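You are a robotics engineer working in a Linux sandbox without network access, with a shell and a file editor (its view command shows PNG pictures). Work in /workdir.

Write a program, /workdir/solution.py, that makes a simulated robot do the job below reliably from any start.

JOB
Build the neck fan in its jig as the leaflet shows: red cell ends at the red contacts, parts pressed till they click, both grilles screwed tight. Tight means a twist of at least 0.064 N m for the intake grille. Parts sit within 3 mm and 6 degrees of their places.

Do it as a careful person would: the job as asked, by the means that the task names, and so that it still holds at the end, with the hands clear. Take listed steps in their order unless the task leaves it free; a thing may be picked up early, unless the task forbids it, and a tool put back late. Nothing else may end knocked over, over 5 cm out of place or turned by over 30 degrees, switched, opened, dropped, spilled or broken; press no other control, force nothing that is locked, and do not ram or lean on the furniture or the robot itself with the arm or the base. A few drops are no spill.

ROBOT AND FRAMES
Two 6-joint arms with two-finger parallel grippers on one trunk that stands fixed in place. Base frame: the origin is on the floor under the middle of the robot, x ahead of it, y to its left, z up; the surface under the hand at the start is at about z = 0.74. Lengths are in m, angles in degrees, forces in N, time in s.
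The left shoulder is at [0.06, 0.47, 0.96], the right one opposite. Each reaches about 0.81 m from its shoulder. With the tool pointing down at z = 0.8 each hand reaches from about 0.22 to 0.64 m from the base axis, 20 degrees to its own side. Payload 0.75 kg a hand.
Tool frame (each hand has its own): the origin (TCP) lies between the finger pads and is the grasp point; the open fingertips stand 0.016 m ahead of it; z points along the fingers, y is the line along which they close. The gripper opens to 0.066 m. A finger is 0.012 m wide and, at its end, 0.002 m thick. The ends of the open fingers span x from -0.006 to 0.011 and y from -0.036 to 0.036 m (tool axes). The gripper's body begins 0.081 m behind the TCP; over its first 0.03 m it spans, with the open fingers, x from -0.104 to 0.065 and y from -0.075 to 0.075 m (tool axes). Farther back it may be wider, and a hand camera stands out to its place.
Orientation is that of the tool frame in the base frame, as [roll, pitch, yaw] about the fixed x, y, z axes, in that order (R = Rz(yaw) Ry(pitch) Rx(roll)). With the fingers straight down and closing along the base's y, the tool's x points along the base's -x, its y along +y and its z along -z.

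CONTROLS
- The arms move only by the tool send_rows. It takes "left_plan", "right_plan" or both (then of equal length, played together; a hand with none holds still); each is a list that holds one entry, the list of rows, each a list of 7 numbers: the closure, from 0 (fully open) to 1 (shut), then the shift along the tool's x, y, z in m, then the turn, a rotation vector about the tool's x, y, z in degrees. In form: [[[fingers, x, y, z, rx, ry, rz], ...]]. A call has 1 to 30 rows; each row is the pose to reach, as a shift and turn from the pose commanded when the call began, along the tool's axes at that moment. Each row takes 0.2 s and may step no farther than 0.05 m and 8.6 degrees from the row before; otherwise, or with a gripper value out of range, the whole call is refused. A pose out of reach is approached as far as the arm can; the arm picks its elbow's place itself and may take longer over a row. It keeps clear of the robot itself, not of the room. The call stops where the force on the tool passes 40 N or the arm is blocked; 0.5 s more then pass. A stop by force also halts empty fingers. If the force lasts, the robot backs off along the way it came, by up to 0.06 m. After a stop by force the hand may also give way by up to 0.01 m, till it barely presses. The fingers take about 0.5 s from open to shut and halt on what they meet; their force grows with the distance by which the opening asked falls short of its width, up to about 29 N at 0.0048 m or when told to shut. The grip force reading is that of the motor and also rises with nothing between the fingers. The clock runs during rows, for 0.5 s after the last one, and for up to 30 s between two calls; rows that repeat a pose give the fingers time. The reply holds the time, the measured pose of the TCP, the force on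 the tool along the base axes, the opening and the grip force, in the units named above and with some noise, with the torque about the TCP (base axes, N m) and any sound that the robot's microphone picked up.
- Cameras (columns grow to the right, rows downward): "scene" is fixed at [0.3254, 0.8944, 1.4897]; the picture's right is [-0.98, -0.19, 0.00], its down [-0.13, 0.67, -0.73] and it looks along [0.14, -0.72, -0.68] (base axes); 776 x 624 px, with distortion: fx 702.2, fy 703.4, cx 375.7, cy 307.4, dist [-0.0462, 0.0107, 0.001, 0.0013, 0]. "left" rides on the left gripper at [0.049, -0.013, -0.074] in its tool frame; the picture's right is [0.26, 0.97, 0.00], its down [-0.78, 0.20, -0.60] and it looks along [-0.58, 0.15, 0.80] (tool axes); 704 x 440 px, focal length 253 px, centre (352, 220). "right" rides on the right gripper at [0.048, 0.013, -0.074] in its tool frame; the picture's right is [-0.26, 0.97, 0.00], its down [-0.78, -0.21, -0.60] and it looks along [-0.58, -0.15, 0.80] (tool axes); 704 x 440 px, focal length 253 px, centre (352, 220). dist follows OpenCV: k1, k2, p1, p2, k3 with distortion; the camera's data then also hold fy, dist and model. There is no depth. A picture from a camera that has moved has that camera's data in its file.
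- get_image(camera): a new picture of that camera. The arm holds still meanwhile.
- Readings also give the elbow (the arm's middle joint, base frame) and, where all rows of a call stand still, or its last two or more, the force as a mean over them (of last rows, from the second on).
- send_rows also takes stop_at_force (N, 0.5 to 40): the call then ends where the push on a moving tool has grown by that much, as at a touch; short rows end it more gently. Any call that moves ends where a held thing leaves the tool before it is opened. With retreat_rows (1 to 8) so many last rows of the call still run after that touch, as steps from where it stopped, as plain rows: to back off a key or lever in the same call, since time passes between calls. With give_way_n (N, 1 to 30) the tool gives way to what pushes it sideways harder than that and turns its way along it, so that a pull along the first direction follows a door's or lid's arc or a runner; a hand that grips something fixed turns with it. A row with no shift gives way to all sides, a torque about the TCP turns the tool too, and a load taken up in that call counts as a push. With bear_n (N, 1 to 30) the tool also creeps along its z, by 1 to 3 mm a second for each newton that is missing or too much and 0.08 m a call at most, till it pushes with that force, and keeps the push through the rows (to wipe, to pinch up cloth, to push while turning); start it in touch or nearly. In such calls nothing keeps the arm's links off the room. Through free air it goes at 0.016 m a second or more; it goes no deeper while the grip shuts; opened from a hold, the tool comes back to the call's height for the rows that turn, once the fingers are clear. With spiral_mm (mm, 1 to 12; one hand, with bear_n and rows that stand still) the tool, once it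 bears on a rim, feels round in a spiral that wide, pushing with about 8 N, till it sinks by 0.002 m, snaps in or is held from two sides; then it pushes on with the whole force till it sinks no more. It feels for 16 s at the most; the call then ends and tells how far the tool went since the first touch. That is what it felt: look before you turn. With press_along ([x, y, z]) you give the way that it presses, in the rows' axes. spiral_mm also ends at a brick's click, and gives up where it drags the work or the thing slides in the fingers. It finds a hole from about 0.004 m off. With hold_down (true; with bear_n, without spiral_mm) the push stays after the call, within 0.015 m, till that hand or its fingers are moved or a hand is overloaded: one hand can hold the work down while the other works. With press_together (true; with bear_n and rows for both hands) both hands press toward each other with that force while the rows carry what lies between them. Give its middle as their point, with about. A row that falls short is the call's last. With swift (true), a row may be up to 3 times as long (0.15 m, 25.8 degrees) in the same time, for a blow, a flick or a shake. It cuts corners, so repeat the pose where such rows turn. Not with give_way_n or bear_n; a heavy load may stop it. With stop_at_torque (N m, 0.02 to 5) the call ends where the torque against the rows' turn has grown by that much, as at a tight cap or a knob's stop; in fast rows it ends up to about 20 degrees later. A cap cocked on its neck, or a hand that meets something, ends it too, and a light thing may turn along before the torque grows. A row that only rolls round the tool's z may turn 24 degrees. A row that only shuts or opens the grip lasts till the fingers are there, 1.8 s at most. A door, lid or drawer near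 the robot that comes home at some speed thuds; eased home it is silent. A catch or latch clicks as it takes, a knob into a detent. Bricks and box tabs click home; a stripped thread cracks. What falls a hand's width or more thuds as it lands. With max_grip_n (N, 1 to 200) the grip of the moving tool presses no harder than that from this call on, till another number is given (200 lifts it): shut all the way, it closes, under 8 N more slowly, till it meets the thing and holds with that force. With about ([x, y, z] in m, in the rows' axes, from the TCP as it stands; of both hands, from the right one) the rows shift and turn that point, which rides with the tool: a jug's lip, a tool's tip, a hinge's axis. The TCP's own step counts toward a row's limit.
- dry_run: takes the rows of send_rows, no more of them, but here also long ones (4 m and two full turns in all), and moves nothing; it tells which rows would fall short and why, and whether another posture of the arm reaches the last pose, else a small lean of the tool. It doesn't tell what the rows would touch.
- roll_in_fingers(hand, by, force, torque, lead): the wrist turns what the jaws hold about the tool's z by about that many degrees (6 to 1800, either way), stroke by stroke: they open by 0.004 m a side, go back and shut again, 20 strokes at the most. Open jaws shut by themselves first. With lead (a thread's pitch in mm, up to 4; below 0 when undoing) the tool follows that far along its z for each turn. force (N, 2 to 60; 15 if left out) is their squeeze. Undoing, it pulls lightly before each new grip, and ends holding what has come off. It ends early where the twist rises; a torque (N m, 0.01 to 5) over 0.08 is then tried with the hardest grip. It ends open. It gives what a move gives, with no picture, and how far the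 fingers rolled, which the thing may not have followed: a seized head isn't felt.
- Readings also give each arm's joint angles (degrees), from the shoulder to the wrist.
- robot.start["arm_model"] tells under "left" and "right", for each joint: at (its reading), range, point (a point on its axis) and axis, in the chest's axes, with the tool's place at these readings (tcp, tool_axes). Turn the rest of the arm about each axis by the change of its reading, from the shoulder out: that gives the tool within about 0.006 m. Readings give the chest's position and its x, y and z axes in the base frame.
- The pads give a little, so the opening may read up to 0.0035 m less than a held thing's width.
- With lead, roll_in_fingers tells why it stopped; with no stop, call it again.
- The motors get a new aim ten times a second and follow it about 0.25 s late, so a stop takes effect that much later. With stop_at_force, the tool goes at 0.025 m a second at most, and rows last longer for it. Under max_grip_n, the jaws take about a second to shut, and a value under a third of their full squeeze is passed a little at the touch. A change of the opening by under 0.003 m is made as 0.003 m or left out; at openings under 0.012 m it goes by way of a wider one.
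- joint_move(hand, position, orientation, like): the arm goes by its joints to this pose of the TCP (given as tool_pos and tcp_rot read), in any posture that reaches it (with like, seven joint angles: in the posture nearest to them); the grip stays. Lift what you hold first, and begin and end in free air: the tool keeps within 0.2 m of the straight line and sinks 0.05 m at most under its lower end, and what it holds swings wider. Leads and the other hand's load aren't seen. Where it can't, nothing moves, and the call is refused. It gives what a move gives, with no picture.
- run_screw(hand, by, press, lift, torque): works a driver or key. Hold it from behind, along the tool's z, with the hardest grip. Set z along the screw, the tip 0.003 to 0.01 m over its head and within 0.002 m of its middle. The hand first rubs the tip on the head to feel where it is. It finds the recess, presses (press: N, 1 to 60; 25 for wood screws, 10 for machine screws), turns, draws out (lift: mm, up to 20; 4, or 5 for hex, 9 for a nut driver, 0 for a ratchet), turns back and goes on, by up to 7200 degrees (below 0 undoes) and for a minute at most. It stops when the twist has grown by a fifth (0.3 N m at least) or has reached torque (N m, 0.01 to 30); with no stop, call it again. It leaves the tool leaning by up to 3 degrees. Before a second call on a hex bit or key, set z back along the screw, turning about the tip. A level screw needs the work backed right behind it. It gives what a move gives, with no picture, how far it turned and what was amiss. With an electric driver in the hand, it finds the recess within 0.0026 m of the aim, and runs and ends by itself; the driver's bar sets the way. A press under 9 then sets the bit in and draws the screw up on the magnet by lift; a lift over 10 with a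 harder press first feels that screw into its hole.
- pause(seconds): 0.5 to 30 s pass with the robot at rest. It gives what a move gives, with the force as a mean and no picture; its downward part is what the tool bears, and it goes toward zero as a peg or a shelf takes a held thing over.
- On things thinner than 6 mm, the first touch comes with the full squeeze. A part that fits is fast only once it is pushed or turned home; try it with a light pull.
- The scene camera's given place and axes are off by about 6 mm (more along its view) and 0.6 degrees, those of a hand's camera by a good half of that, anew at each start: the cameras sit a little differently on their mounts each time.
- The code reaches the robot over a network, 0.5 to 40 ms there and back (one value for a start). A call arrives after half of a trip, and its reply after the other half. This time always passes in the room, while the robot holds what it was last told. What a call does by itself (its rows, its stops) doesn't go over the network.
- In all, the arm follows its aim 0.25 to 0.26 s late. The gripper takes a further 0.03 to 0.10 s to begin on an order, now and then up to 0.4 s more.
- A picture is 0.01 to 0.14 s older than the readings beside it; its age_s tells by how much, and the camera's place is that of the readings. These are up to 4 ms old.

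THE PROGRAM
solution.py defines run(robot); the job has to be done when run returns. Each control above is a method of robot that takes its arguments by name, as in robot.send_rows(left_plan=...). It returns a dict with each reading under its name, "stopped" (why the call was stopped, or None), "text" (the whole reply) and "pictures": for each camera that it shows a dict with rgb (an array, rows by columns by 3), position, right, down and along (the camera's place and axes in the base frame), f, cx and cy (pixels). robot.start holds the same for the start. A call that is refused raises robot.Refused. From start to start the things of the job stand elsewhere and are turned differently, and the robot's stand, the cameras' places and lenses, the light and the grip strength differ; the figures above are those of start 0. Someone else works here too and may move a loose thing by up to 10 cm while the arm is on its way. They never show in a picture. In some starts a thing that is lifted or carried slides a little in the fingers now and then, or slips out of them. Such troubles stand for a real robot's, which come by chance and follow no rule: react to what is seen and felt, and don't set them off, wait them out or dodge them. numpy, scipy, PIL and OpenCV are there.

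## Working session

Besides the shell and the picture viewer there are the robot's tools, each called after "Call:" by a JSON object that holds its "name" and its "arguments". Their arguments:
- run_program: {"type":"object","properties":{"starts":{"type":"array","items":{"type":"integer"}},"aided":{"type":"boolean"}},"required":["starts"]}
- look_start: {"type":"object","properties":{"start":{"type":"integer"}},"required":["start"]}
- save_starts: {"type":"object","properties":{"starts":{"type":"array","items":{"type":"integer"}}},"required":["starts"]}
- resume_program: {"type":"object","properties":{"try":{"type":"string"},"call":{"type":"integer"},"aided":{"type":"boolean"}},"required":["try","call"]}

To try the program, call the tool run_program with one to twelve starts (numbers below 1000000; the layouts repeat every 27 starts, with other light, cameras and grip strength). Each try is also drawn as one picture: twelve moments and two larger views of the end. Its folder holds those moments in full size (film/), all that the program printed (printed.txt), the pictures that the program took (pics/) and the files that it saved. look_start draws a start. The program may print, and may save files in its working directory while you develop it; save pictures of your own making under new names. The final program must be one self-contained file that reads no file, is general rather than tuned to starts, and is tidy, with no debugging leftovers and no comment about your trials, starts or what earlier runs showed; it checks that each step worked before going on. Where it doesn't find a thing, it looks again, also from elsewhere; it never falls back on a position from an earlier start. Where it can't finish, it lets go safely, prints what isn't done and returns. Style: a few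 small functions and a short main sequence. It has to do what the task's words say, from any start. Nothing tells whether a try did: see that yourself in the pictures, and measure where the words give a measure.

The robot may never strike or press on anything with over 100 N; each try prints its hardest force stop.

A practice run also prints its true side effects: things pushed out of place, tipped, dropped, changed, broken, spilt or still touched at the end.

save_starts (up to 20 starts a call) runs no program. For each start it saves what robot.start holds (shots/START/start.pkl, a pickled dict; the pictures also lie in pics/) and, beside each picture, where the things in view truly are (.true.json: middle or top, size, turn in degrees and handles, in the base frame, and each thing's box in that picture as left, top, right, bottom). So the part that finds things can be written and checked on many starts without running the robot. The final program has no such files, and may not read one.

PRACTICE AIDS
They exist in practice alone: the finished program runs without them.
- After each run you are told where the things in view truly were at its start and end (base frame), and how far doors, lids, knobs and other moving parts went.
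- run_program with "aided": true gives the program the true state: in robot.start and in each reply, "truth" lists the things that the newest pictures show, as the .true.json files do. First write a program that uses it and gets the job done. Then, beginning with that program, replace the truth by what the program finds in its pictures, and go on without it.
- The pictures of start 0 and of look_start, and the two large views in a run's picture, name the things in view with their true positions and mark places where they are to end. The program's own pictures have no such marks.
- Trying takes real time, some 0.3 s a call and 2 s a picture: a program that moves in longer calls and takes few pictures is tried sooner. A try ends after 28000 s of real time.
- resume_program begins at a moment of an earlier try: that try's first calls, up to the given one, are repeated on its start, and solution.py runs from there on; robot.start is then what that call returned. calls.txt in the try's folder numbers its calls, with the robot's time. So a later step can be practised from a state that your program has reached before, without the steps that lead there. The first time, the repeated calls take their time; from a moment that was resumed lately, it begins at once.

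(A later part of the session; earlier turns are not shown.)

View /workdir/v/a.png

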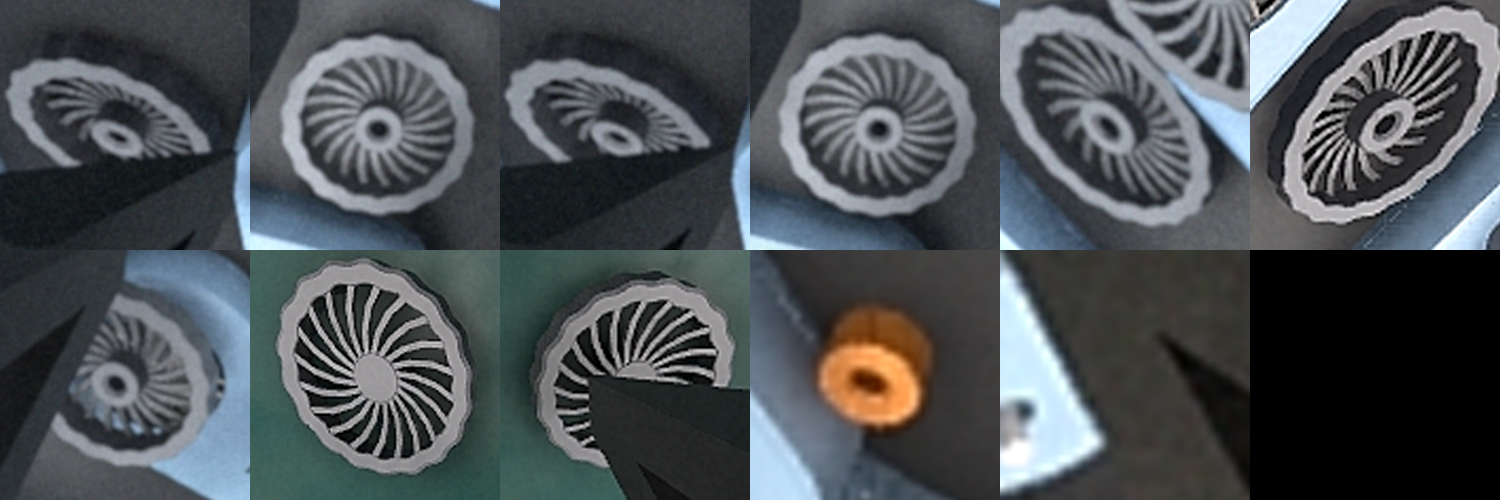

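```bash
cd /workdir; wc -l src/*.py; cat src/a_geo.py src/b_models.py
```

```text
  141 src/a_geo.py
  169 src/b_models.py
  283 src/c_vision.py
  185 src/d_arm.py
  154 src/e_bench.py
  162 src/f_survey.py
  347 src/g_work.py
 1441 total
"""Builds the neck fan in its jig. Lengths are in mm and angles in degrees; z = 0 is the table top.

Parts are found by fitting small 3D models to the edges in the hand cameras' pictures. The jig
serves as the calibration target for both arms, and the fingertips for the cameras' mounts.
"""
import collections
import functools
import itertools

import cv2
import numpy as np
from numpy.linalg import inv, norm
from scipy.optimize import least_squares
from scipy.spatial.transform import Rotation


# ---------------------------------------------------------------- poses

def shift(x=0, y=0, z=0):
    T = np.eye(4)
    T[:3, 3] = x, y, z
    return T


def turn(axis, angle):
    """The turn about axis 0, 1 or 2; for an array of angles, an array of poses."""
    angle, i, j = np.radians(angle), (axis + 1) % 3, (axis + 2) % 3
    T = np.tile(np.eye(4), np.shape(angle) + (1, 1))
    T[..., i, i] = T[..., j, j] = np.cos(angle)
    T[..., j, i], T[..., i, j] = np.sin(angle), -np.sin(angle)
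    return T


def to_twist(T):
    return np.concatenate([T[..., :3, 3], Rotation.from_matrix(T[..., :3, :3]).as_rotvec(degrees=True)], -1)


def from_twist(v):
    T = shift(*v[:3])
    T[:3, :3] = Rotation.from_rotvec(v[3:], degrees=True).as_matrix()
    return T


def apply(T, points):
    return np.asarray(points) @ np.swapaxes(T[..., :3, :3], -1, -2) + (T[:3, 3] if T.ndim == 2 else T[..., None, :3, 3])


def unit(v):
    return v / (norm(v, axis=-1, keepdims=True) + 1e-12)


def level(T):
    """The pose on the table below T, with T's heading."""
    return shift(*T[:2, 3]) @ turn(2, np.degrees(np.arctan2(T[1, 0], T[0, 0])))


def lean(T):
    """The angle between a pose's z axis and the vertical."""
    return np.degrees(np.arccos(np.minimum(np.abs(T[..., 2, 2]), 1)))


def apart(A, B):
    return norm(A[:2, 3] - B[:2, 3])


# ---------------------------------------------------------------- shapes

class Shape:
    """Coloured triangles and their edges, each edge with the normals on its two sides."""

    def __init__(self, faces, colours, edges, sides, sharp):
        self.faces, self.colours, self.edges, self.sides, self.sharp = faces, colours, edges, sides, sharp

    def __add__(self, other):
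        return Shape(*(np.concatenate(pair) for pair in zip(vars(self).values(), vars(other).values())))

    def __radd__(self, zero):
        return self

    def at(self, T):
        return Shape(apply(T, self.faces), self.colours, apply(T, self.edges), self.sides @ T[:3, :3].T, self.sharp)

    def only_edges(self, keep):
        return Shape(self.faces, self.colours, self.edges[keep], self.sides[keep], self.sharp[keep])


def loft(rings, colour):
    """The skin over a row of closed rings, with one colour in all or one for each band."""
    A = np.asarray(rings, float)
    B, (m, n) = np.roll(A, -1, 1), A.shape[:2]
    colour = np.broadcast_to(np.reshape(colour, (-1, 1, 3)).astype(float), (m - 1, n, 3))
    normal = unit(np.cross(B[1:] - A[:-1], A[1:] - B[:-1]))
    padded = np.concatenate([-normal[:1], normal, -normal[-1:]])
    faces = np.concatenate([np.stack([A[:-1], B[:-1], B[1:]], 2), np.stack([A[:-1], B[1:], A[1:]], 2)]).reshape(-1, 3, 3)
    edges = np.concatenate([np.stack([A, B], 2), np.stack([A[:-1], A[1:]], 2)]).reshape(-1, 2, 3)
    sides = np.concatenate([np.stack([padded[:-1], padded[1:]], 2),
                            np.stack([np.roll(normal, 1, 1), normal], 2)]).reshape(-1, 2, 3)
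    sharp = (sides[:, 0] * sides[:, 1]).sum(1) < 0.75
    sharp[n:(m - 1) * n] |= (colour[1:] != colour[:-1]).any(2).ravel()
    solid = norm(np.cross(faces[:, 1] - faces[:, 0], faces[:, 2] - faces[:, 0]), axis=1) > 1e-6
    shape = Shape(faces[solid], np.concatenate([colour, colour]).reshape(-1, 3)[solid], edges, sides, sharp)
    return shape.only_edges(norm(edges[:, 1] - edges[:, 0], axis=1) > 1e-6)


def stack(levels, colour):
    """The skin over a row of (outline, height)."""
    return loft([np.c_[outline, np.full(len(outline), z)] for outline, z in levels], colour)


def arc(r, start=0, end=345, n=24, x=0, y=0):
    a = np.radians(np.linspace(start, end, n))
    return np.c_[x + r * np.cos(a), y + r * np.sin(a)]


def oblong(dx, dy, x=0, y=0):
    return np.array([[1, -1], [1, 1], [-1, 1], [-1, -1]]) * [dx / 2, dy / 2] + [x, y]


def lathe(profile, colour, x=0, y=0, n=24):
    return stack([(arc(r, 0, 360 - 360 / n, n, x, y), z) for r, z in profile], colour)


def prism(outline, low, high, colour):
    middle = 0 * outline + outline.mean(0)
    return stack([(middle, low), (outline, low), (outline, high), (middle, high)], colour)


def patch(outline, z, colour):
    """A flat mark that faces up."""
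    return stack([(outline, z + 0.05), (0 * outline + outline.mean(0), z + 0.05)], colour)


def from_above(shape, low, high, cell):
    """Heights and colours of a shape seen from above, between two corners; rows run along y."""
    image = np.zeros((*np.ceil((high - low) / cell).astype(int)[::-1], 4), np.float32) + np.float32([0, *TABLE])
    A, B, C = shape.faces.transpose(1, 0, 2)
    tops, upward = shape.faces[:, :, 2].max(1), unit(np.cross(B - A, C - A))[:, 2]
    corners = np.int32(((shape.faces[:, :, :2] - low) / cell - 0.5) * 16)
    for k in sorted(np.flatnonzero(upward > 0.05), key=tops.__getitem__):
        cv2.fillConvexPoly(image, corners[k], (tops[k], *shape.colours[k] * (0.55 + 0.45 * upward[k])), shift=4)
    return image[..., 0], image[..., 1:]


# ---------------------------------------------------------------- the things, each in its own frame

TABLE, FOAM, PLATE, DARK = (45, 100, 82), (80, 77, 75), (205, 198, 196), (30, 32, 32)
BLUE, RED, BRASS, STEEL = (175, 200, 225), (222, 68, 62), (170, 140, 40), (150, 165, 180)
SHINE, WHITE, COPPER, GREY = (215, 210, 205), (240, 235, 228), (130, 75, 48), (150, 148, 152)
ORANGE, PURPLE, NAVY, GREEN = (240, 170, 95), (158, 110, 202), (68, 96, 155), (25, 100, 48)


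def pod(inset):
    return np.r_[arc(31 - inset, 85.2, 274.8, 19), arc(21 - inset, -85.2, 85.2, 13, x=120)]


def curved_bar(ends, low, high, colour, x):
    """A bar round the point x; ends are the angles at which its inner, middle and outer lines end."""
    lines = np.stack([arc(r, -end, end, 21, x) for r, end in zip((54.1, 66, 78.3), ends)], 1)
    lines = np.r_[lines[:1, [1, 1, 1]], lines, lines[-1:, [1, 1, 1]]]
    return loft([np.r_[np.c_[line, [high] * 3], np.c_[line, [low] * 3][::-1]] for line in lines], colour)


def shell_shape():
    """The shell as it lies in the jig. Its frame, on the table midway between the shafts, is the world's."""
    one = stack([(pod(0), 15.6), (pod(0), 16.9), (pod(2.4), 16.9), (pod(1.2), 19.9), (pod(4.2), 19.9),
                 (pod(4.2), 11.3), (0 * pod(0) + [50, 0], 11.3)], BLUE)
    one += prism(oblong(2.2, 12, 102), 11.3, 24, RED) + prism(oblong(2.2, 12, 33.75), 11.3, 24, STEEL)
    one += lathe([(3.45, 11.3), (3.45, 21), (1.9, 21), (1.9, 36), (1.25, 41.4), (0, 41.4)],
                 [BRASS, BRASS, STEEL, SHINE, SHINE], n=12)
    for side in (1, -1):
        one += sum(prism(oblong(4, 2.6, x, side * 10.9), 11.3, 20.3, BLUE) for x in (43.9, 91.9))
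        one += lathe([(3, 11.3), (3, 16.1), (1.3, 16.1), (1.3, 20.5), (0, 20.5)], BLUE, 118.8, side * 8.8, 12)
    band = curved_bar((65.3, 65, 68.6), 15.6, 22.5, BLUE, 119.6)
    band += sum(lathe([(3, 22.5), (3, 28), (0, 28)], BLUE, 170.2, y, 12) for y in (42.5, -42.5))
    return one.at(shift(y=66)) + one.at(shift(y=-66)) + band


def jig_shape():
    plate, foam = oblong(263.8, 249.1, 83), oblong(245.8, 211.4, 83)
    return stack([(plate, 0), (plate, 8), (foam, 8), (foam, 16), (oblong(223, 189, 83), 11), (oblong(0, 0, 83), 11)],
                 [PLATE, PLATE, FOAM, FOAM, FOAM])


def leaflet_shape():
    """A sheet that leans back from the middle of its foot."""
    rings = [[(z / 2, 210, z), (z / 2 + 1, 210, z), (z / 2 + 1, -210, z), (z / 2, -210, z)][::-1] for z in range(0, 266, 24)]
    return loft(rings, WHITE)


def board_shape(colour):
    holes = sum(patch(arc(1.8, 0, 330, 12, y=y), 0, DARK) for y in (8.85, -8.85))
    return prism(oblong(19.1, 23), 0, 1.5, colour) + holes.at(shift(z=1.5)) + holes.at(turn(1, 180))


def cover_shape(opening):
    middle = 0 * pod(0) + [50, 0]
    body = stack([(middle, 0), (pod(0), 0), (pod(0), 15.5), (pod(0.65), 18.3), (middle, 18.3)], BLUE)
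    return body + patch(arc(18.4, 0, 348.75, 32), 18.3, (50, 75, 75)) + patch(opening, 18.3, DARK)


def finger_shape(opening):
    """Both fingers in the tool's frame; only the edges near their tips are exact."""
    tip = [(8.45, 0, 16.4), (8.45, 0.6, 16.4), (-2, 0.6, 16.4), (-2, 0, 16.4)]
    rings = np.array([[(0, 25, -62)] * 4, [(36, 7, -62), (38, 42, -62), (-15, 42, -62), (-29, 7, -62)],
                      [(23, 4.9, -36), (18.5, 24.7, -36), (-12, 24.7, -36), (-20.2, 4.9, -36)],
                      tip, [np.mean(tip, 0)] * 4]) + [0, opening / 2 + 0.15, 0]
    pair = loft(rings, DARK) + loft(rings[:, ::-1] * [1, -1, 1], DARK)
    return pair.only_edges(pair.edges[:, :, 2].max(1) > 0)


def hand_points(opening):
    """Points in the tool's frame: close together on the fingertips, farther apart on the rest of the hand."""
    tips = [(x, side * (opening / 2 + y), 16.4 - back) for side in (1, -1) for back in range(0, 41, 4)
            for x in np.linspace(-2 - 0.35 * back, 8.5 + 0.28 * back, 3 + back // 8) for y in (0.1 * back, 0.6 + 0.47 * back)]
    blocks = [((-20, 23), (-25 - opening / 2, 25 + opening / 2), -36), ((-29, 38), (-42 - opening / 2, 42 + opening / 2), -62),
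              ((-25, 25), (-78, 78), -81), ((40, 68), (-27, 27), -66), ((-106, 72), (-27, 27), -88), ((-60, 60), (-50, 50), -170)]
    body = [(x, y, z) for xs, ys, z in blocks for x in np.linspace(*xs, 4) for y in np.linspace(*ys, 5)]
    return np.array(tips), np.array(body)


def hold(x, y, z, yaw, tilt):
    """The tool's pose in a part's frame, with the fingertips at x, y, z: their middle, or their lower end if tilted."""
    return shift(x, y, z + abs(tilt) / 60) @ turn(2, yaw) @ turn(1, -tilt) @ DOWN @ inv(TIP @ shift(np.clip(tilt / 8, -4, 4)))


class Kind:
    """A sort of part: its shape, the angle after which it is alike again (0 if round) and where it can be pinched.

    Each pinch is (x, y, z, yaw, width). Each side is (axis, angle, z, depth, width): a turn by which it can topple, and where
    it is then pinched along that axis. Rests are its usual poses on the table, spins the turns that make no difference,
    skews the angles by which the closing fingers may turn it, and sway how far it can pitch and roll when it falls.
    """

    def __init__(self, shape, period, pinches, sides=(), rests=(np.eye(4),), spins=None, skews=(), sway=(180, 110)):
        self.shape, self.period, self.sides, self.rests, self.skews, self.sway = shape, period, sides, rests, np.array(skews), sway
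        self.spins = turn(2, np.arange(0, 360, period or 15)) if spins is None else spins
        points = shape.faces.reshape(-1, 3)
        self.middle = shift(*(points.min(0) + points.max(0)) / 2)
        self.radius = norm(apply(inv(self.middle), points), axis=1).max()
        self.holds = [(hold(*place, tilt), width) for *place, width in pinches for tilt in TILTS]
        self.turners = [(shift(z=z) @ turn(axis, -angle) @ hold(0, 0, -depth, yaw - 90 * axis, tilt), width)
                        for axis, angle, z, depth, width in sides for yaw in (90, 270) for tilt in TILTS]
        if not period:
            self.turners += [(self.middle @ turn(0, 180) @ inv(self.middle) @ grip, width) for grip, width in self.holds]

    def on_table(self, T):
        """The pose in which the part touches the table while it leans as at T."""
        T = inv(level(T)) @ T
        return shift(*(self.middle - T @ self.middle)[:2, 3], -apply(T, self.shape.faces)[..., 2].min()) @ T

    def stages(self, pose):
        """The legs that a part may need from this pose on, the last first: its holds, and how it is let go and picked up."""
        stages = [(self.holds, self.rests[-1], self.rests[-1])] * 3
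        if self.sides and pose[2, 2] < 0.95:
            axis, angle, *_ = max(self.sides, key=lambda side: abs(pose[2, 1 - side[0]]))
            leaning, lying, over = (self.on_table(turn(axis, a)) for a in (30, angle, 180))
            stages += [(self.turners, *pair) for pair in ((shift(z=1) @ leaning, lying), (lying, lying), (lying, over), (over, over))]
        return stages


def disc(shape, x, z):
    """A round kind of part that is pinched at x, z."""
    width, _, height = np.ptp(shape.faces.reshape(-1, 3), axis=0)
    return Kind(shape, 0, [(x, 0, z, 0, width)], [(1, 90, height / 2, 3.3, width)])


DOWN, TIP, TILTS = turn(1, 180), shift(3.2, 0, 16.4), (*range(-40, 41, 8), 44, 48, 52)
SHELL, JIG, LEAFLET, TOP = shell_shape(), jig_shape(), leaflet_shape(), patch(oblong(600, 1300, 100), -0.2, TABLE)
MOTOR = lathe([(0, 0), (11.15, 0), (11.15, 9.5), (9.7, 9.5), (9.7, 9), (5.5, 9), (5.5, 9.5), (4, 9.5), (4, 0.1), (0, 0.1)],
              [DARK, (60, 70, 65), SHINE, COPPER, COPPER, COPPER, SHINE, DARK, DARK])
IMPELLER = lathe([(0, 0), (22, 0), (22.1, 18.6), (19.6, 18.6), (19.6, 11.5), (2, 11.5), (0, 11.5)], [WHITE] * 5 + [DARK], n=32)
CELL = lathe([(0, -32.3), (9.1, -32.3), (9.1, 21.5), (9.1, 32.3), (4, 32.3), (0, 32.3)], [STEEL, PURPLE, RED, RED, STEEL])
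SWITCH = board_shape([GREEN, (75, 128, 90), (78, 128, 92)]) + prism(oblong(12, 12), 1.5, 11.5, (55, 56, 55)) + lathe([(2.05, 11.5), (2.05, 25.6), (0, 25.6)], WHITE, n=12)
SOCKET = board_shape(NAVY) + prism(oblong(9.2, 11.3), 1.5, 15.9, [SHINE, (60, 80, 115), SHINE]) + patch(oblong(2.6, 8), 15.9, (80, 80, 80))
GRILLE = lathe([(0, 0), (23.6, 0), (23.6, 9.6), (19.1, 9.6), (5.5, 9.6), (0, 9.6)], [GREY] * 3 + [(92, 94, 96), GREY], n=32)
BUTTON = lathe([(0, 0), (7.15, 0), (7.15, 8.8), (5.9, 9.6), (0, 9.6)], ORANGE)
COVER_PINCHES = [(x, 0, 6, yaw, 62.2 - x / 6) for x in (35, 55, 80) for yaw in (0, 180)]
BOARD_SIDES = [(1, 108, 0.75, 3.3, 23), (1, 108, 0.75, 0.5, 23), (0, 112, 0.75, 3.3, 19.1)]
KINDS = {
    'motor': disc(MOTOR, 0, 4.5),
    'impeller': disc(IMPELLER, 0, 11),
    'cell': Kind(CELL.at(turn(1, 90)), 360, [(0, 0, -4, yaw, 18.2) for yaw in (0, 180)], rests=[shift(z=14.5), shift(z=9.1)],
                 spins=turn(0, np.arange(-24, 25, 12)), sway=(40, 0)),
    'switch board': Kind(SWITCH, 180, [(0, 0, 4.5, yaw, 12) for yaw in (0, 90)] + [(0, 0, 15, yaw, 4.1) for yaw in (30, 45, 60, 120, 135, 150)],
                         BOARD_SIDES, [shift(z=6) @ turn(1, -108) @ shift(z=-13), np.eye(4)]),
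    'charge board': Kind(SOCKET, 180, [(0, 0, 7, 0, 11.3), (0, 0, 7, 90, 9.2)], BOARD_SIDES),
    'socket cover': Kind(cover_shape(oblong(5, 10.6, 119.4)), 360, COVER_PINCHES, sway=(20, 35)),
    'button cover': Kind(cover_shape(arc(3.9, x=119.4)), 360, COVER_PINCHES, sway=(20, 35)),
    'grille': disc(GRILLE, -1.5, 4),
    'pad': Kind(curved_bar((69.3, 69, 72.5), 0, 13.5, GREY, -66), 360,
                [(*arc(66, a, a, 1, -66)[0], 4 if abs(a) < 50 else 7, a + yaw, 24.2) for a in range(-60, 61, 12) for yaw in (90, -90)],
                skews=(-24, -12, 12, 24), sway=(35, 20)),
    'button': disc(BUTTON, 0, 2),
}

# How each part goes in: the heights above its place at which it meets something, the height at which it
# can come to rest before it is pressed or turned, and where fingertips can press it (x, z, opening).
Fitting = collections.namedtuple('Fitting', 'gates give top')
FITTINGS = {'motor': Fitting((30, 10), 4, (0, 9.5, 13)), 'impeller': Fitting((20,), 4, (0, 11.5, 12)),
            'cell': Fitting((12,), 3.5, (0, 9.1, 0)), 'switch board': Fitting((5,), 3.5, (0, 11.5, 7.5)),
            'charge board': Fitting((5,), 3.5, (0, 15.9, 4)), 'socket cover': Fitting((14,), 4, (55, 18.3, 0)),
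            'button cover': Fitting((12,), 4, (55, 18.3, 0)), 'grille': Fitting((7,), 4.5, None),
            'pad': Fitting((6,), 3, None), 'button': Fitting((6,), 3.5, (0, 9.6, 0))}

# The leaflet's steps: each part with its place in the shell.
STEPS = [('motor', 0, 66, 11.3), ('motor', 0, -66, 11.3), ('impeller', 0, 66, 12.8), ('impeller', 0, -66, 12.8),
         ('cell', 67.9, 66, 20.7), ('cell', 67.9, -66, 20.7),
         ('switch board', 118.8, -66, 16.1), ('charge board', 118.8, 66, 16.1),
         ('socket cover', 0, 66, 17.3), ('button cover', 0, -66, 17.3), ('grille', 0, 66, 35.7), ('grille', 0, -66, 35.7),
         ('pad', 185.6, 0, 22.5), ('button', 118.8, -66, 37)]
```

```bash
cd /workdir; cat src/c_vision.py
```

```text
# ---------------------------------------------------------------- fitting shapes to pictures

class View:
    """A picture, evened out in brightness, with the camera's pose as the arm's model gives it."""

    def __init__(self, picture, pose, hand):
        rgb = picture['rgb'].astype(np.float32)
        green = rgb[..., 1][rgb[..., 1] > 1.25 * rgb[..., 0] + 5]
        self.rgb = rgb * (np.clip(TABLE[1] / np.median(green), 0.7, 1.5) if green.size > 5000 else 1)
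        self.f, self.centre = picture['f'], np.array([picture['cx'], picture['cy']]) - 0.5
        self.size, self.pose, self.hand = np.array(rgb.shape[1::-1]), pose, hand

    def project(self, points):
        return points[..., :2] / points[..., 2:] * self.f + self.centre

    def rays(self, uv):
        return np.concatenate([(uv - self.centre) / self.f, np.ones_like(uv[..., :1])], -1)

    def colours(self, uv):
        return cv2.remap(self.rgb, uv.astype(np.float32), None, cv2.INTER_LINEAR, borderMode=cv2.BORDER_REPLICATE)


def cast(view, scene, uv):
    """Depth and shaded colour that the scene (in the camera's frame) gives at these pixels."""
    A, B, C = scene.faces.transpose(1, 0, 2)
    volume, corners = (A * np.cross(B, C)).sum(1), view.project(scene.faces)
    aside = (corners.max(1) < uv.min(0)).any(1) | (corners.min(1) > uv.max(0)).any(1)
    ahead = scene.faces[:, :, 2] > 0
    front = np.flatnonzero((volume < 0) & ahead.any(1) & ~(aside & ahead.all(1)))
    A, B, C, volume = A[front], B[front], C[front], volume[front]
    walls = [np.cross(P, Q).T.astype(np.float32) for P, Q in ((A, B), (B, C), (C, A))]
    shade = 0.55 + 0.45 * np.clip(unit(np.cross(B - A, C - A)) @ view.pose[2, :3], -0.3, 1)
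    paint = np.r_[scene.colours[front] * shade[:, None], [TABLE]]
    rays, depth, face = view.rays(uv).astype(np.float32), np.full(len(uv), 2000.), np.full(len(uv), -1)
    for k in range(0, len(uv), 512):
        a, b, c = (rays[k:k + 512] @ wall for wall in walls)
        i, j = np.nonzero(np.maximum(np.maximum(a, b), c) <= 0)
        t = volume[j] / (a[i, j] + b[i, j] + c[i, j] - 1e-12)
        order = np.argsort(-t)
        depth[k + i[order]], face[k + i[order]] = t[order], j[order]
    return depth, paint[face]


def visible_edges(view, shape, T, others, count):
    """Points on the edges that the shape shows at T: own coordinates, pixels, normals, contrasts."""
    seen = shape.at(T)
    facing = (seen.sides * seen.edges[:, :1]).sum(2) < 0
    live = np.flatnonzero(np.where(seen.sharp, facing.any(1), facing[:, 0] != facing[:, 1]))
    a, b = shape.edges[live, 0], shape.edges[live, 1]
    length = norm(b - a, axis=1) * view.f / np.maximum(norm(seen.edges[live].mean(1), axis=1), 30)
    total = np.cumsum(length)
    marks = np.arange(0, total[-1], max(1.0, total[-1] / count))
    k = np.searchsorted(total, marks)
    own = a[k] + (b - a)[k] * ((total[k] - marks) / length[k])[:, None]
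    points = apply(T, own)
    uv = view.project(points)
    normal = unit((view.project(apply(T, own + 0.01 * unit(b - a)[k])) - uv)[:, ::-1] * [1, -1])
    ok = (points[:, 2] > 15) & (uv > 3).all(1) & (uv < view.size - 4).all(1)
    own, z, uv, normal = own[ok], points[ok, 2], uv[ok], normal[ok]
    if not ok.any():
        return own, uv, normal, own
    depth, paint = cast(view, seen + others if others else seen, np.r_[uv, uv + normal, uv - normal])
    depth, (_, outer, inner) = depth.reshape(3, -1), paint.reshape(3, -1, 3)
    ok = (depth[0] > z - 0.4) & (depth[1:].min(0) > z - 6) & (norm(outer - inner, axis=1) > 25)
    return own[ok], uv[ok], normal[ok], (outer - inner)[ok]


def colour_steps(view, uv, normal, contrast, reach):
    """Places and strengths of the steps along the normals whose colours change the expected way."""
    s = np.arange(-reach - 1, reach + 1.1, 0.5)
    grid, side = uv[:, None] + s[:, None] * normal[:, None], normal[:, None, ::-1] * [1, -1]
    line = sum(view.colours(grid + k * side) for k in (-1, 0, 1)) / 3
    slope = line[:, 3:] - line[:, :-3]
    along = (slope * unit(contrast)[:, None]).sum(2)
    power = along - 0.5 * np.sqrt(np.maximum((slope ** 2).sum(2) - along ** 2, 0))
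    a, b, c = power[:, :-2], power[:, 1:-1], power[:, 2:]
    peak = (b >= a) & (b > c) & (b > 5)
    strength = np.where(peak, b, 0)
    where = s[2:-3] + 0.25 + np.where(peak, 0.25 * (c - a) / (2 * b - a - c + 1e-6), 0)
    return where, strength / (strength.max(1, keepdims=True) + 20)


def nearest_step(where, strength, at, sigma):
    weight = strength ** 2 * np.exp(-0.5 * ((where - at[:, None]) / sigma) ** 2)
    total = weight.sum(1) + 1e-9
    return (weight * where).sum(1) / total - at, total / (total + 0.06)


def fit(view, shape, frame, spread, others=None, reaches=(8, 3), count=400, start=np.eye(4)):
    """Moves the shape from the given frame (world) until its edges meet those of the picture.

    spread holds the doubt in each of the frame's six freedoms; a seventh unknown is how far bright
    areas bleed into dark ones. Returns the new frame, the share of edges met and the covariance.
    """
    origin, move, bleed = inv(view.pose) @ frame, start, 0
    others = sum(S for S in (view.hand, others and others.at(inv(view.pose))) if S)
    info = prior = np.diag(1 / np.square([*spread, 0.3]))
    for reach in reaches:
        own, uv, normal, contrast = visible_edges(view, shape, origin @ move, others, count)
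        if len(own) < 12:
            return frame @ move, 0, inv(prior)[:6, :6]
        where, strength = colour_steps(view, uv, normal, contrast, reach)
        trust, darkward = np.minimum(norm(contrast, axis=1) / 120, 1), np.clip(contrast.sum(1) / -250, -1, 1)
        for sigma in np.geomspace(reach / 2, max(reach / 8, 0.6), 8):
            T = origin @ move
            points = apply(T, own)
            at = ((view.project(points) - uv) * normal).sum(1) + bleed * darkward
            miss, met = nearest_step(where, strength, at, sigma)
            pull = np.c_[normal, -(normal * points[:, :2]).sum(1) / points[:, 2]] * view.f / points[:, 2:] @ T[:3, :3]
            J = np.c_[pull, np.radians(np.cross(own, pull)), darkward]
            W = J.T * met * trust / sigma ** 2 * min(0.5, 100 / len(own))
            info = W @ J + prior
            step = np.linalg.solve(info, W @ miss - prior @ [*to_twist(move), bleed])
            move, bleed = move @ from_twist(step[:6]), bleed + step[6]
    return frame @ move, (met * trust).sum() / trust.sum(), inv(info)[:6, :6]


def covered(view, shape):
    """The pixels that the fingers and the given shape (world) cover, with a margin."""
    u, v = np.meshgrid(*(np.arange(1.5, n, 4) for n in view.size))
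    scene = view.hand + shape.at(inv(view.pose)) if shape else view.hand
    mask = cast(view, scene, np.c_[u.ravel(), v.ravel()])[0].reshape(u.shape) < 2000
    return cv2.resize(cv2.dilate(np.uint8(mask), np.ones((3, 3))), view.size, interpolation=cv2.INTER_NEAREST) > 0


def search(view, shape, span, hidden, centre, radius):
    """(score, pose) wherever the flattened picture is like the shape from above, turned within the span of angles."""
    points = shape.faces.reshape(-1, 3)
    low, high, height = points.min(0)[:2] - 5, points.max(0)[:2] + 5, min(0.8 * points[:, 2].max(), 16)
    cell = np.clip(max(high - low) / 60, 1.25, 4)
    count = np.ceil((high - low) / cell).astype(int)
    template = cv2.resize(from_above(shape, low, low + count * cell, cell / 3)[1].copy(), count, interpolation=cv2.INTER_AREA)
    image = np.where(hidden[..., None], np.float32(TABLE), view.rgb)
    half = int((radius + max(high - low) / 2) / cell)
    grain = np.float32(np.indices((2 * half, 2 * half, 3)).sum(0) % 2 * 16 - 8)
    K = np.array([[view.f, 0, view.centre[0]], [0, view.f, view.centre[1]], [0, 0, 1]])
    found = []
    for yaw in np.arange(0, max(span, 1), np.clip(1100 / max(high - low), 6, 20)):
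        plane = shift(*centre) @ turn(2, yaw - span / 2) @ shift(-half * cell, -half * cell)
        H = K @ (inv(view.pose) @ plane @ shift(z=height))[:3, [0, 1, 3]] * [cell, cell, 1]
        flat = cv2.warpPerspective(image, H, (2 * half, 2 * half), flags=cv2.INTER_LINEAR | cv2.WARP_INVERSE_MAP, borderValue=TABLE)
        score = cv2.matchTemplate(flat + grain, template, cv2.TM_CCOEFF_NORMED)
        for j, i in np.argwhere((score > 0.4) & (score >= cv2.dilate(score, np.ones((15, 15))))):
            found.append((score[j, i], plane @ shift(*((np.array([i, j]) - 0.5) * cell - low))))
    best = []
    for score, pose in sorted(found, key=lambda item: -item[0]):
        if len(best) < 4 and all(apart(pose, other) > 20 for _, other in best):
            best.append((score, pose))
    return best


def likeness(view, shape, others=None):
    """How well the picture's colours agree with a shape (world): 1 if alike, 0 if it shows only the ground."""
    seen = shape.at(inv(view.pose))
    corners = view.project(seen.faces.reshape(-1, 3))
    low, high = np.clip(corners.min(0) - 4, 0, view.size - 1), np.clip(corners.max(0) + 4, 0, view.size - 1)
    uv = np.dstack(np.meshgrid(*np.linspace(low, high, 40).T)).reshape(-1, 2)
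    (depth, paint), colours = cast(view, seen, uv), view.colours(uv[None])[0]
    behind, ground = cast(view, view.hand + others.at(inv(view.pose)) if others else view.hand, uv)
    on, off = depth < behind, (depth >= 2000) & (behind >= 2000)
    bias = np.median(colours[off], 0) - TABLE if off.sum() > 50 else 0
    found, wanted = (colours - ground - bias * (behind >= 2000)[:, None])[on], (paint - ground)[on]
    return 2 * (found * wanted).sum() / ((found ** 2).sum() + (wanted ** 2).sum() + 1)


def slot_share(view, pose):
    """About 0.85 if the opening at a cover's narrow end is a slot across it, about 0.5 if it is round."""
    grid = np.dstack(np.meshgrid(*[np.arange(-9, 9.1, 0.5)] * 2, [18.3])).reshape(37, 37, 3)
    light = view.colours(view.project(apply(inv(view.pose) @ pose @ shift(119.4), grid))).sum(2)
    moments = cv2.moments(np.maximum(light.min() + 0.55 * (np.median(light) - light.min()) - light, 0))
    return moments['mu02'] / (moments['mu02'] + moments['mu20'] + 1e-9)


def detect(view, name, hidden, centre, radius):
    """(score, name, pose) for whatever looks like such a part on the table."""
    kind, found = KINDS[name], []
    for rest in kind.rests:
        shape = kind.shape.at(rest)
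        for score, place in search(view, shape, 360 if lean(rest) > 45 else kind.period, hidden, centre, radius):
            place, quality, _ = fit(view, shape, place, [5, 5, 1, 0.5, 0.5, 8 if kind.period else 0.1], JIG, (5, 3), 150)
            if 'cover' in name and (slot_share(view, place) > 0.66) != (name == 'socket cover'):
                quality /= 2
            found.append((score * quality * likeness(view, shape.at(place), JIG), name, place @ rest))
    return found


def mosaic(views):
    """The table as one picture from far above, put together from the views; black where none shows it."""
    top = View({'rgb': np.zeros((375, 300, 3)), 'f': 2500, 'cx': 137.5, 'cy': 187.5}, shift(z=1e4) @ turn(0, 180), None)
    ground, layers = apply(top.pose, 1e4 * top.rays(np.dstack(np.meshgrid(*map(np.arange, top.size))))), []
    for view in views:
        points = apply(inv(view.pose), ground)
        uv = view.project(points).astype(np.float32)
        hidden = cv2.remap(np.uint8(covered(view, None)), uv, None, cv2.INTER_NEAREST, borderValue=1)
        hidden |= (points[..., 2] < 50) | (norm(points, axis=2) > 700)
        layers.append(np.ma.masked_array(view.colours(uv), np.dstack([hidden] * 3)))
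    top.rgb = np.ma.median(np.ma.stack(layers), 0).filled(0).astype(np.float32)
    return top


# ---------------------------------------------------------------- finding a part that may lie anyhow

def mismatch(seen, paint):
    """From 0 to 1: how unlike the seen colours are to the painted ones, in any likely light."""
    light = np.clip((seen * paint).sum(-1) / ((paint ** 2).sum(-1) + 1), 0.65, 1.25)
    off = ((seen - light[..., None] * paint) ** 2).sum(-1)
    return off / (off + (10 + 0.06 * norm(seen, axis=-1)) ** 2)


@functools.cache
def aspects(kind):
    """How a part looks from all round: for each direction 120 points on it and 40 around it, their colours and its area."""
    lens = View({'rgb': np.zeros((64, 64, 3)), 'f': 24000 / kind.radius, 'cx': 32, 'cy': 32}, DOWN, None)
    uv, shape, table = np.indices((64, 64)).reshape(2, -1).T, kind.shape.at(inv(kind.middle)), []
    for a in range(0, 181, 12):
        for b in np.linspace(0, 360, int(30 * np.sin(np.radians(a))) + 1, endpoint=False):
            T = shift(z=1000) @ turn(0, a) @ turn(2, b)
            depth, paint = cast(lens, shape.at(T), uv)
            away = cv2.distanceTransform(np.uint8(depth >= 2000).reshape(64, 64), cv2.DIST_L2, 3).ravel()
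            on, around = np.flatnonzero(away == 0), np.flatnonzero(np.abs(away - 2 - 40 / kind.radius) < 1)
            k = np.r_[on[np.arange(120) * len(on) // 120], around[np.arange(40) * len(around) // 40]]
            table.append((T[2, :3], apply(inv(T), lens.rays(uv[k]) * np.where(away[k] == 0, depth[k], 1000)[:, None]), paint[k], len(on)))
    return [np.float32(column) for column in zip(*table)]


class Clues:
    """Where a view differs from what the known scene (world) would show."""

    def __init__(self, view, scene):
        uv = np.indices(view.size[::-1] // 2)[::-1].reshape(2, -1).T * 2 + 0.5
        depth, paint = cast(view, view.hand + scene.at(inv(view.pose)), uv)
        low = (apply(view.pose, view.rays(uv) * depth[:, None])[:, 2] < 50) & (depth < 800)
        image = np.float32(np.c_[depth, low, paint]).reshape(*view.size[::-1] // 2, 5).repeat(2, 0).repeat(2, 1)
        sheen = cv2.medianBlur(np.uint8(np.clip(view.rgb - image[..., 2:], -30, 50) + 30), 101) - np.float32(30)
        odds = [mismatch(view.rgb, np.roll(image[..., 2:], step, (0, 1)) + more)
                for step in itertools.product((-2, 0, 2), repeat=2) for more in (0, sheen)]
        self.view, self.depth, self.odd = view, image[..., 0], np.min(odds, 0) * image[..., 1]

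    def places(self, kind, count, dice):
        """Points of the scene at which something of the part's colours shows."""
        tints = np.unique(kind.shape.colours, axis=0)
        alike = self.odd - 0.6 * np.min([mismatch(self.view.rgb, 0.9 * tint) for tint in tints], 0)
        chance = cv2.blur(np.maximum(alike, 0), (5, 5)).ravel().astype(float) ** 2 + 1e-12
        v, u = np.unravel_index(dice.choice(len(chance), count, p=chance / chance.sum()), self.depth.shape)
        return apply(self.view.pose, self.view.rays(np.c_[u, v]) * (self.depth[v, u] - dice.uniform(0, 20, count))[:, None])

    def support(self, kind, poses):
        """How much of the difference the part would explain with its middle at each of these poses."""
        directions, points, colours, areas = aspects(kind)
        T = np.float32(inv(self.view.pose) @ poses)
        k = ((T[:, None, :3, 3] @ T[:, :3, :3])[:, 0] @ directions.T).argmax(1)
        seen = apply(T, points[k])
        uv = np.rint(self.view.project(seen)).astype(int)
        u, v = np.moveaxis(uv.clip(0, self.view.size - 1), -1, 0)
        shown, odd = (seen[..., 2] < self.depth[v, u] + 3) & (u == uv[..., 0]) & (v == uv[..., 1]), self.odd[v, u]
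        gain = (odd - 0.6 * mismatch(self.view.rgb[v, u], colours[k])) * shown
        return (gain[:, :120].mean(1) - 0.4 * odd[:, 120:].mean(1)) * areas[k] / areas.max()


def guess_poses(clues, kind):
    """The likeliest poses of a part's middle: random ones at first, which climb toward better support."""
    def posed(numbers):
        T = turn(2, numbers[:, 3]) @ turn(1, numbers[:, 4]) @ turn(0, numbers[:, 5])
        T[:, :3, 3] = numbers[:, :3]
        return T

    def support(numbers):
        each = np.array([clue.support(kind, posed(numbers)) for clue in clues])
        return 0.7 * each.min(0) + 0.3 * each.mean(0)
    dice, sway = np.random.default_rng(0), np.array([400, *kind.sway])
    places = np.concatenate([clue.places(kind, 4000, dice) for clue in clues])
    angles = dice.uniform(-sway, sway, places.shape) * np.where(dice.random((len(places), 1)) < 0.5, [1, 0.03, 0.03], 1)
    numbers = np.c_[places + dice.normal(0, [kind.radius / 4] * 2 + [0], places.shape), angles]
    scores, reach = support(numbers), np.array([kind.radius / 6 + 3] * 2 + [6, 25, *np.minimum(sway[1:] / 3, 25)])
    for count, size in zip(np.geomspace(150, 12, 16).astype(int), np.geomspace(1, 0.1, 16)):
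        best = numbers[np.argsort(-scores)[:count]]
        tries = best[:, None] + size * reach * dice.normal(size=(count, 2500 // count, 6)) * (np.arange(2500 // count) > 0)[:, None]
        tries[..., 4:] = tries[..., 4:].clip(-1.2 * sway[1:], 1.2 * sway[1:])
        scores = support(tries.reshape(-1, 6)).reshape(count, -1)
        numbers, scores = tries[np.arange(count), scores.argmax(1)], scores.max(1)
    return np.sort(scores)[::-1], posed(numbers[np.argsort(-scores)])
```

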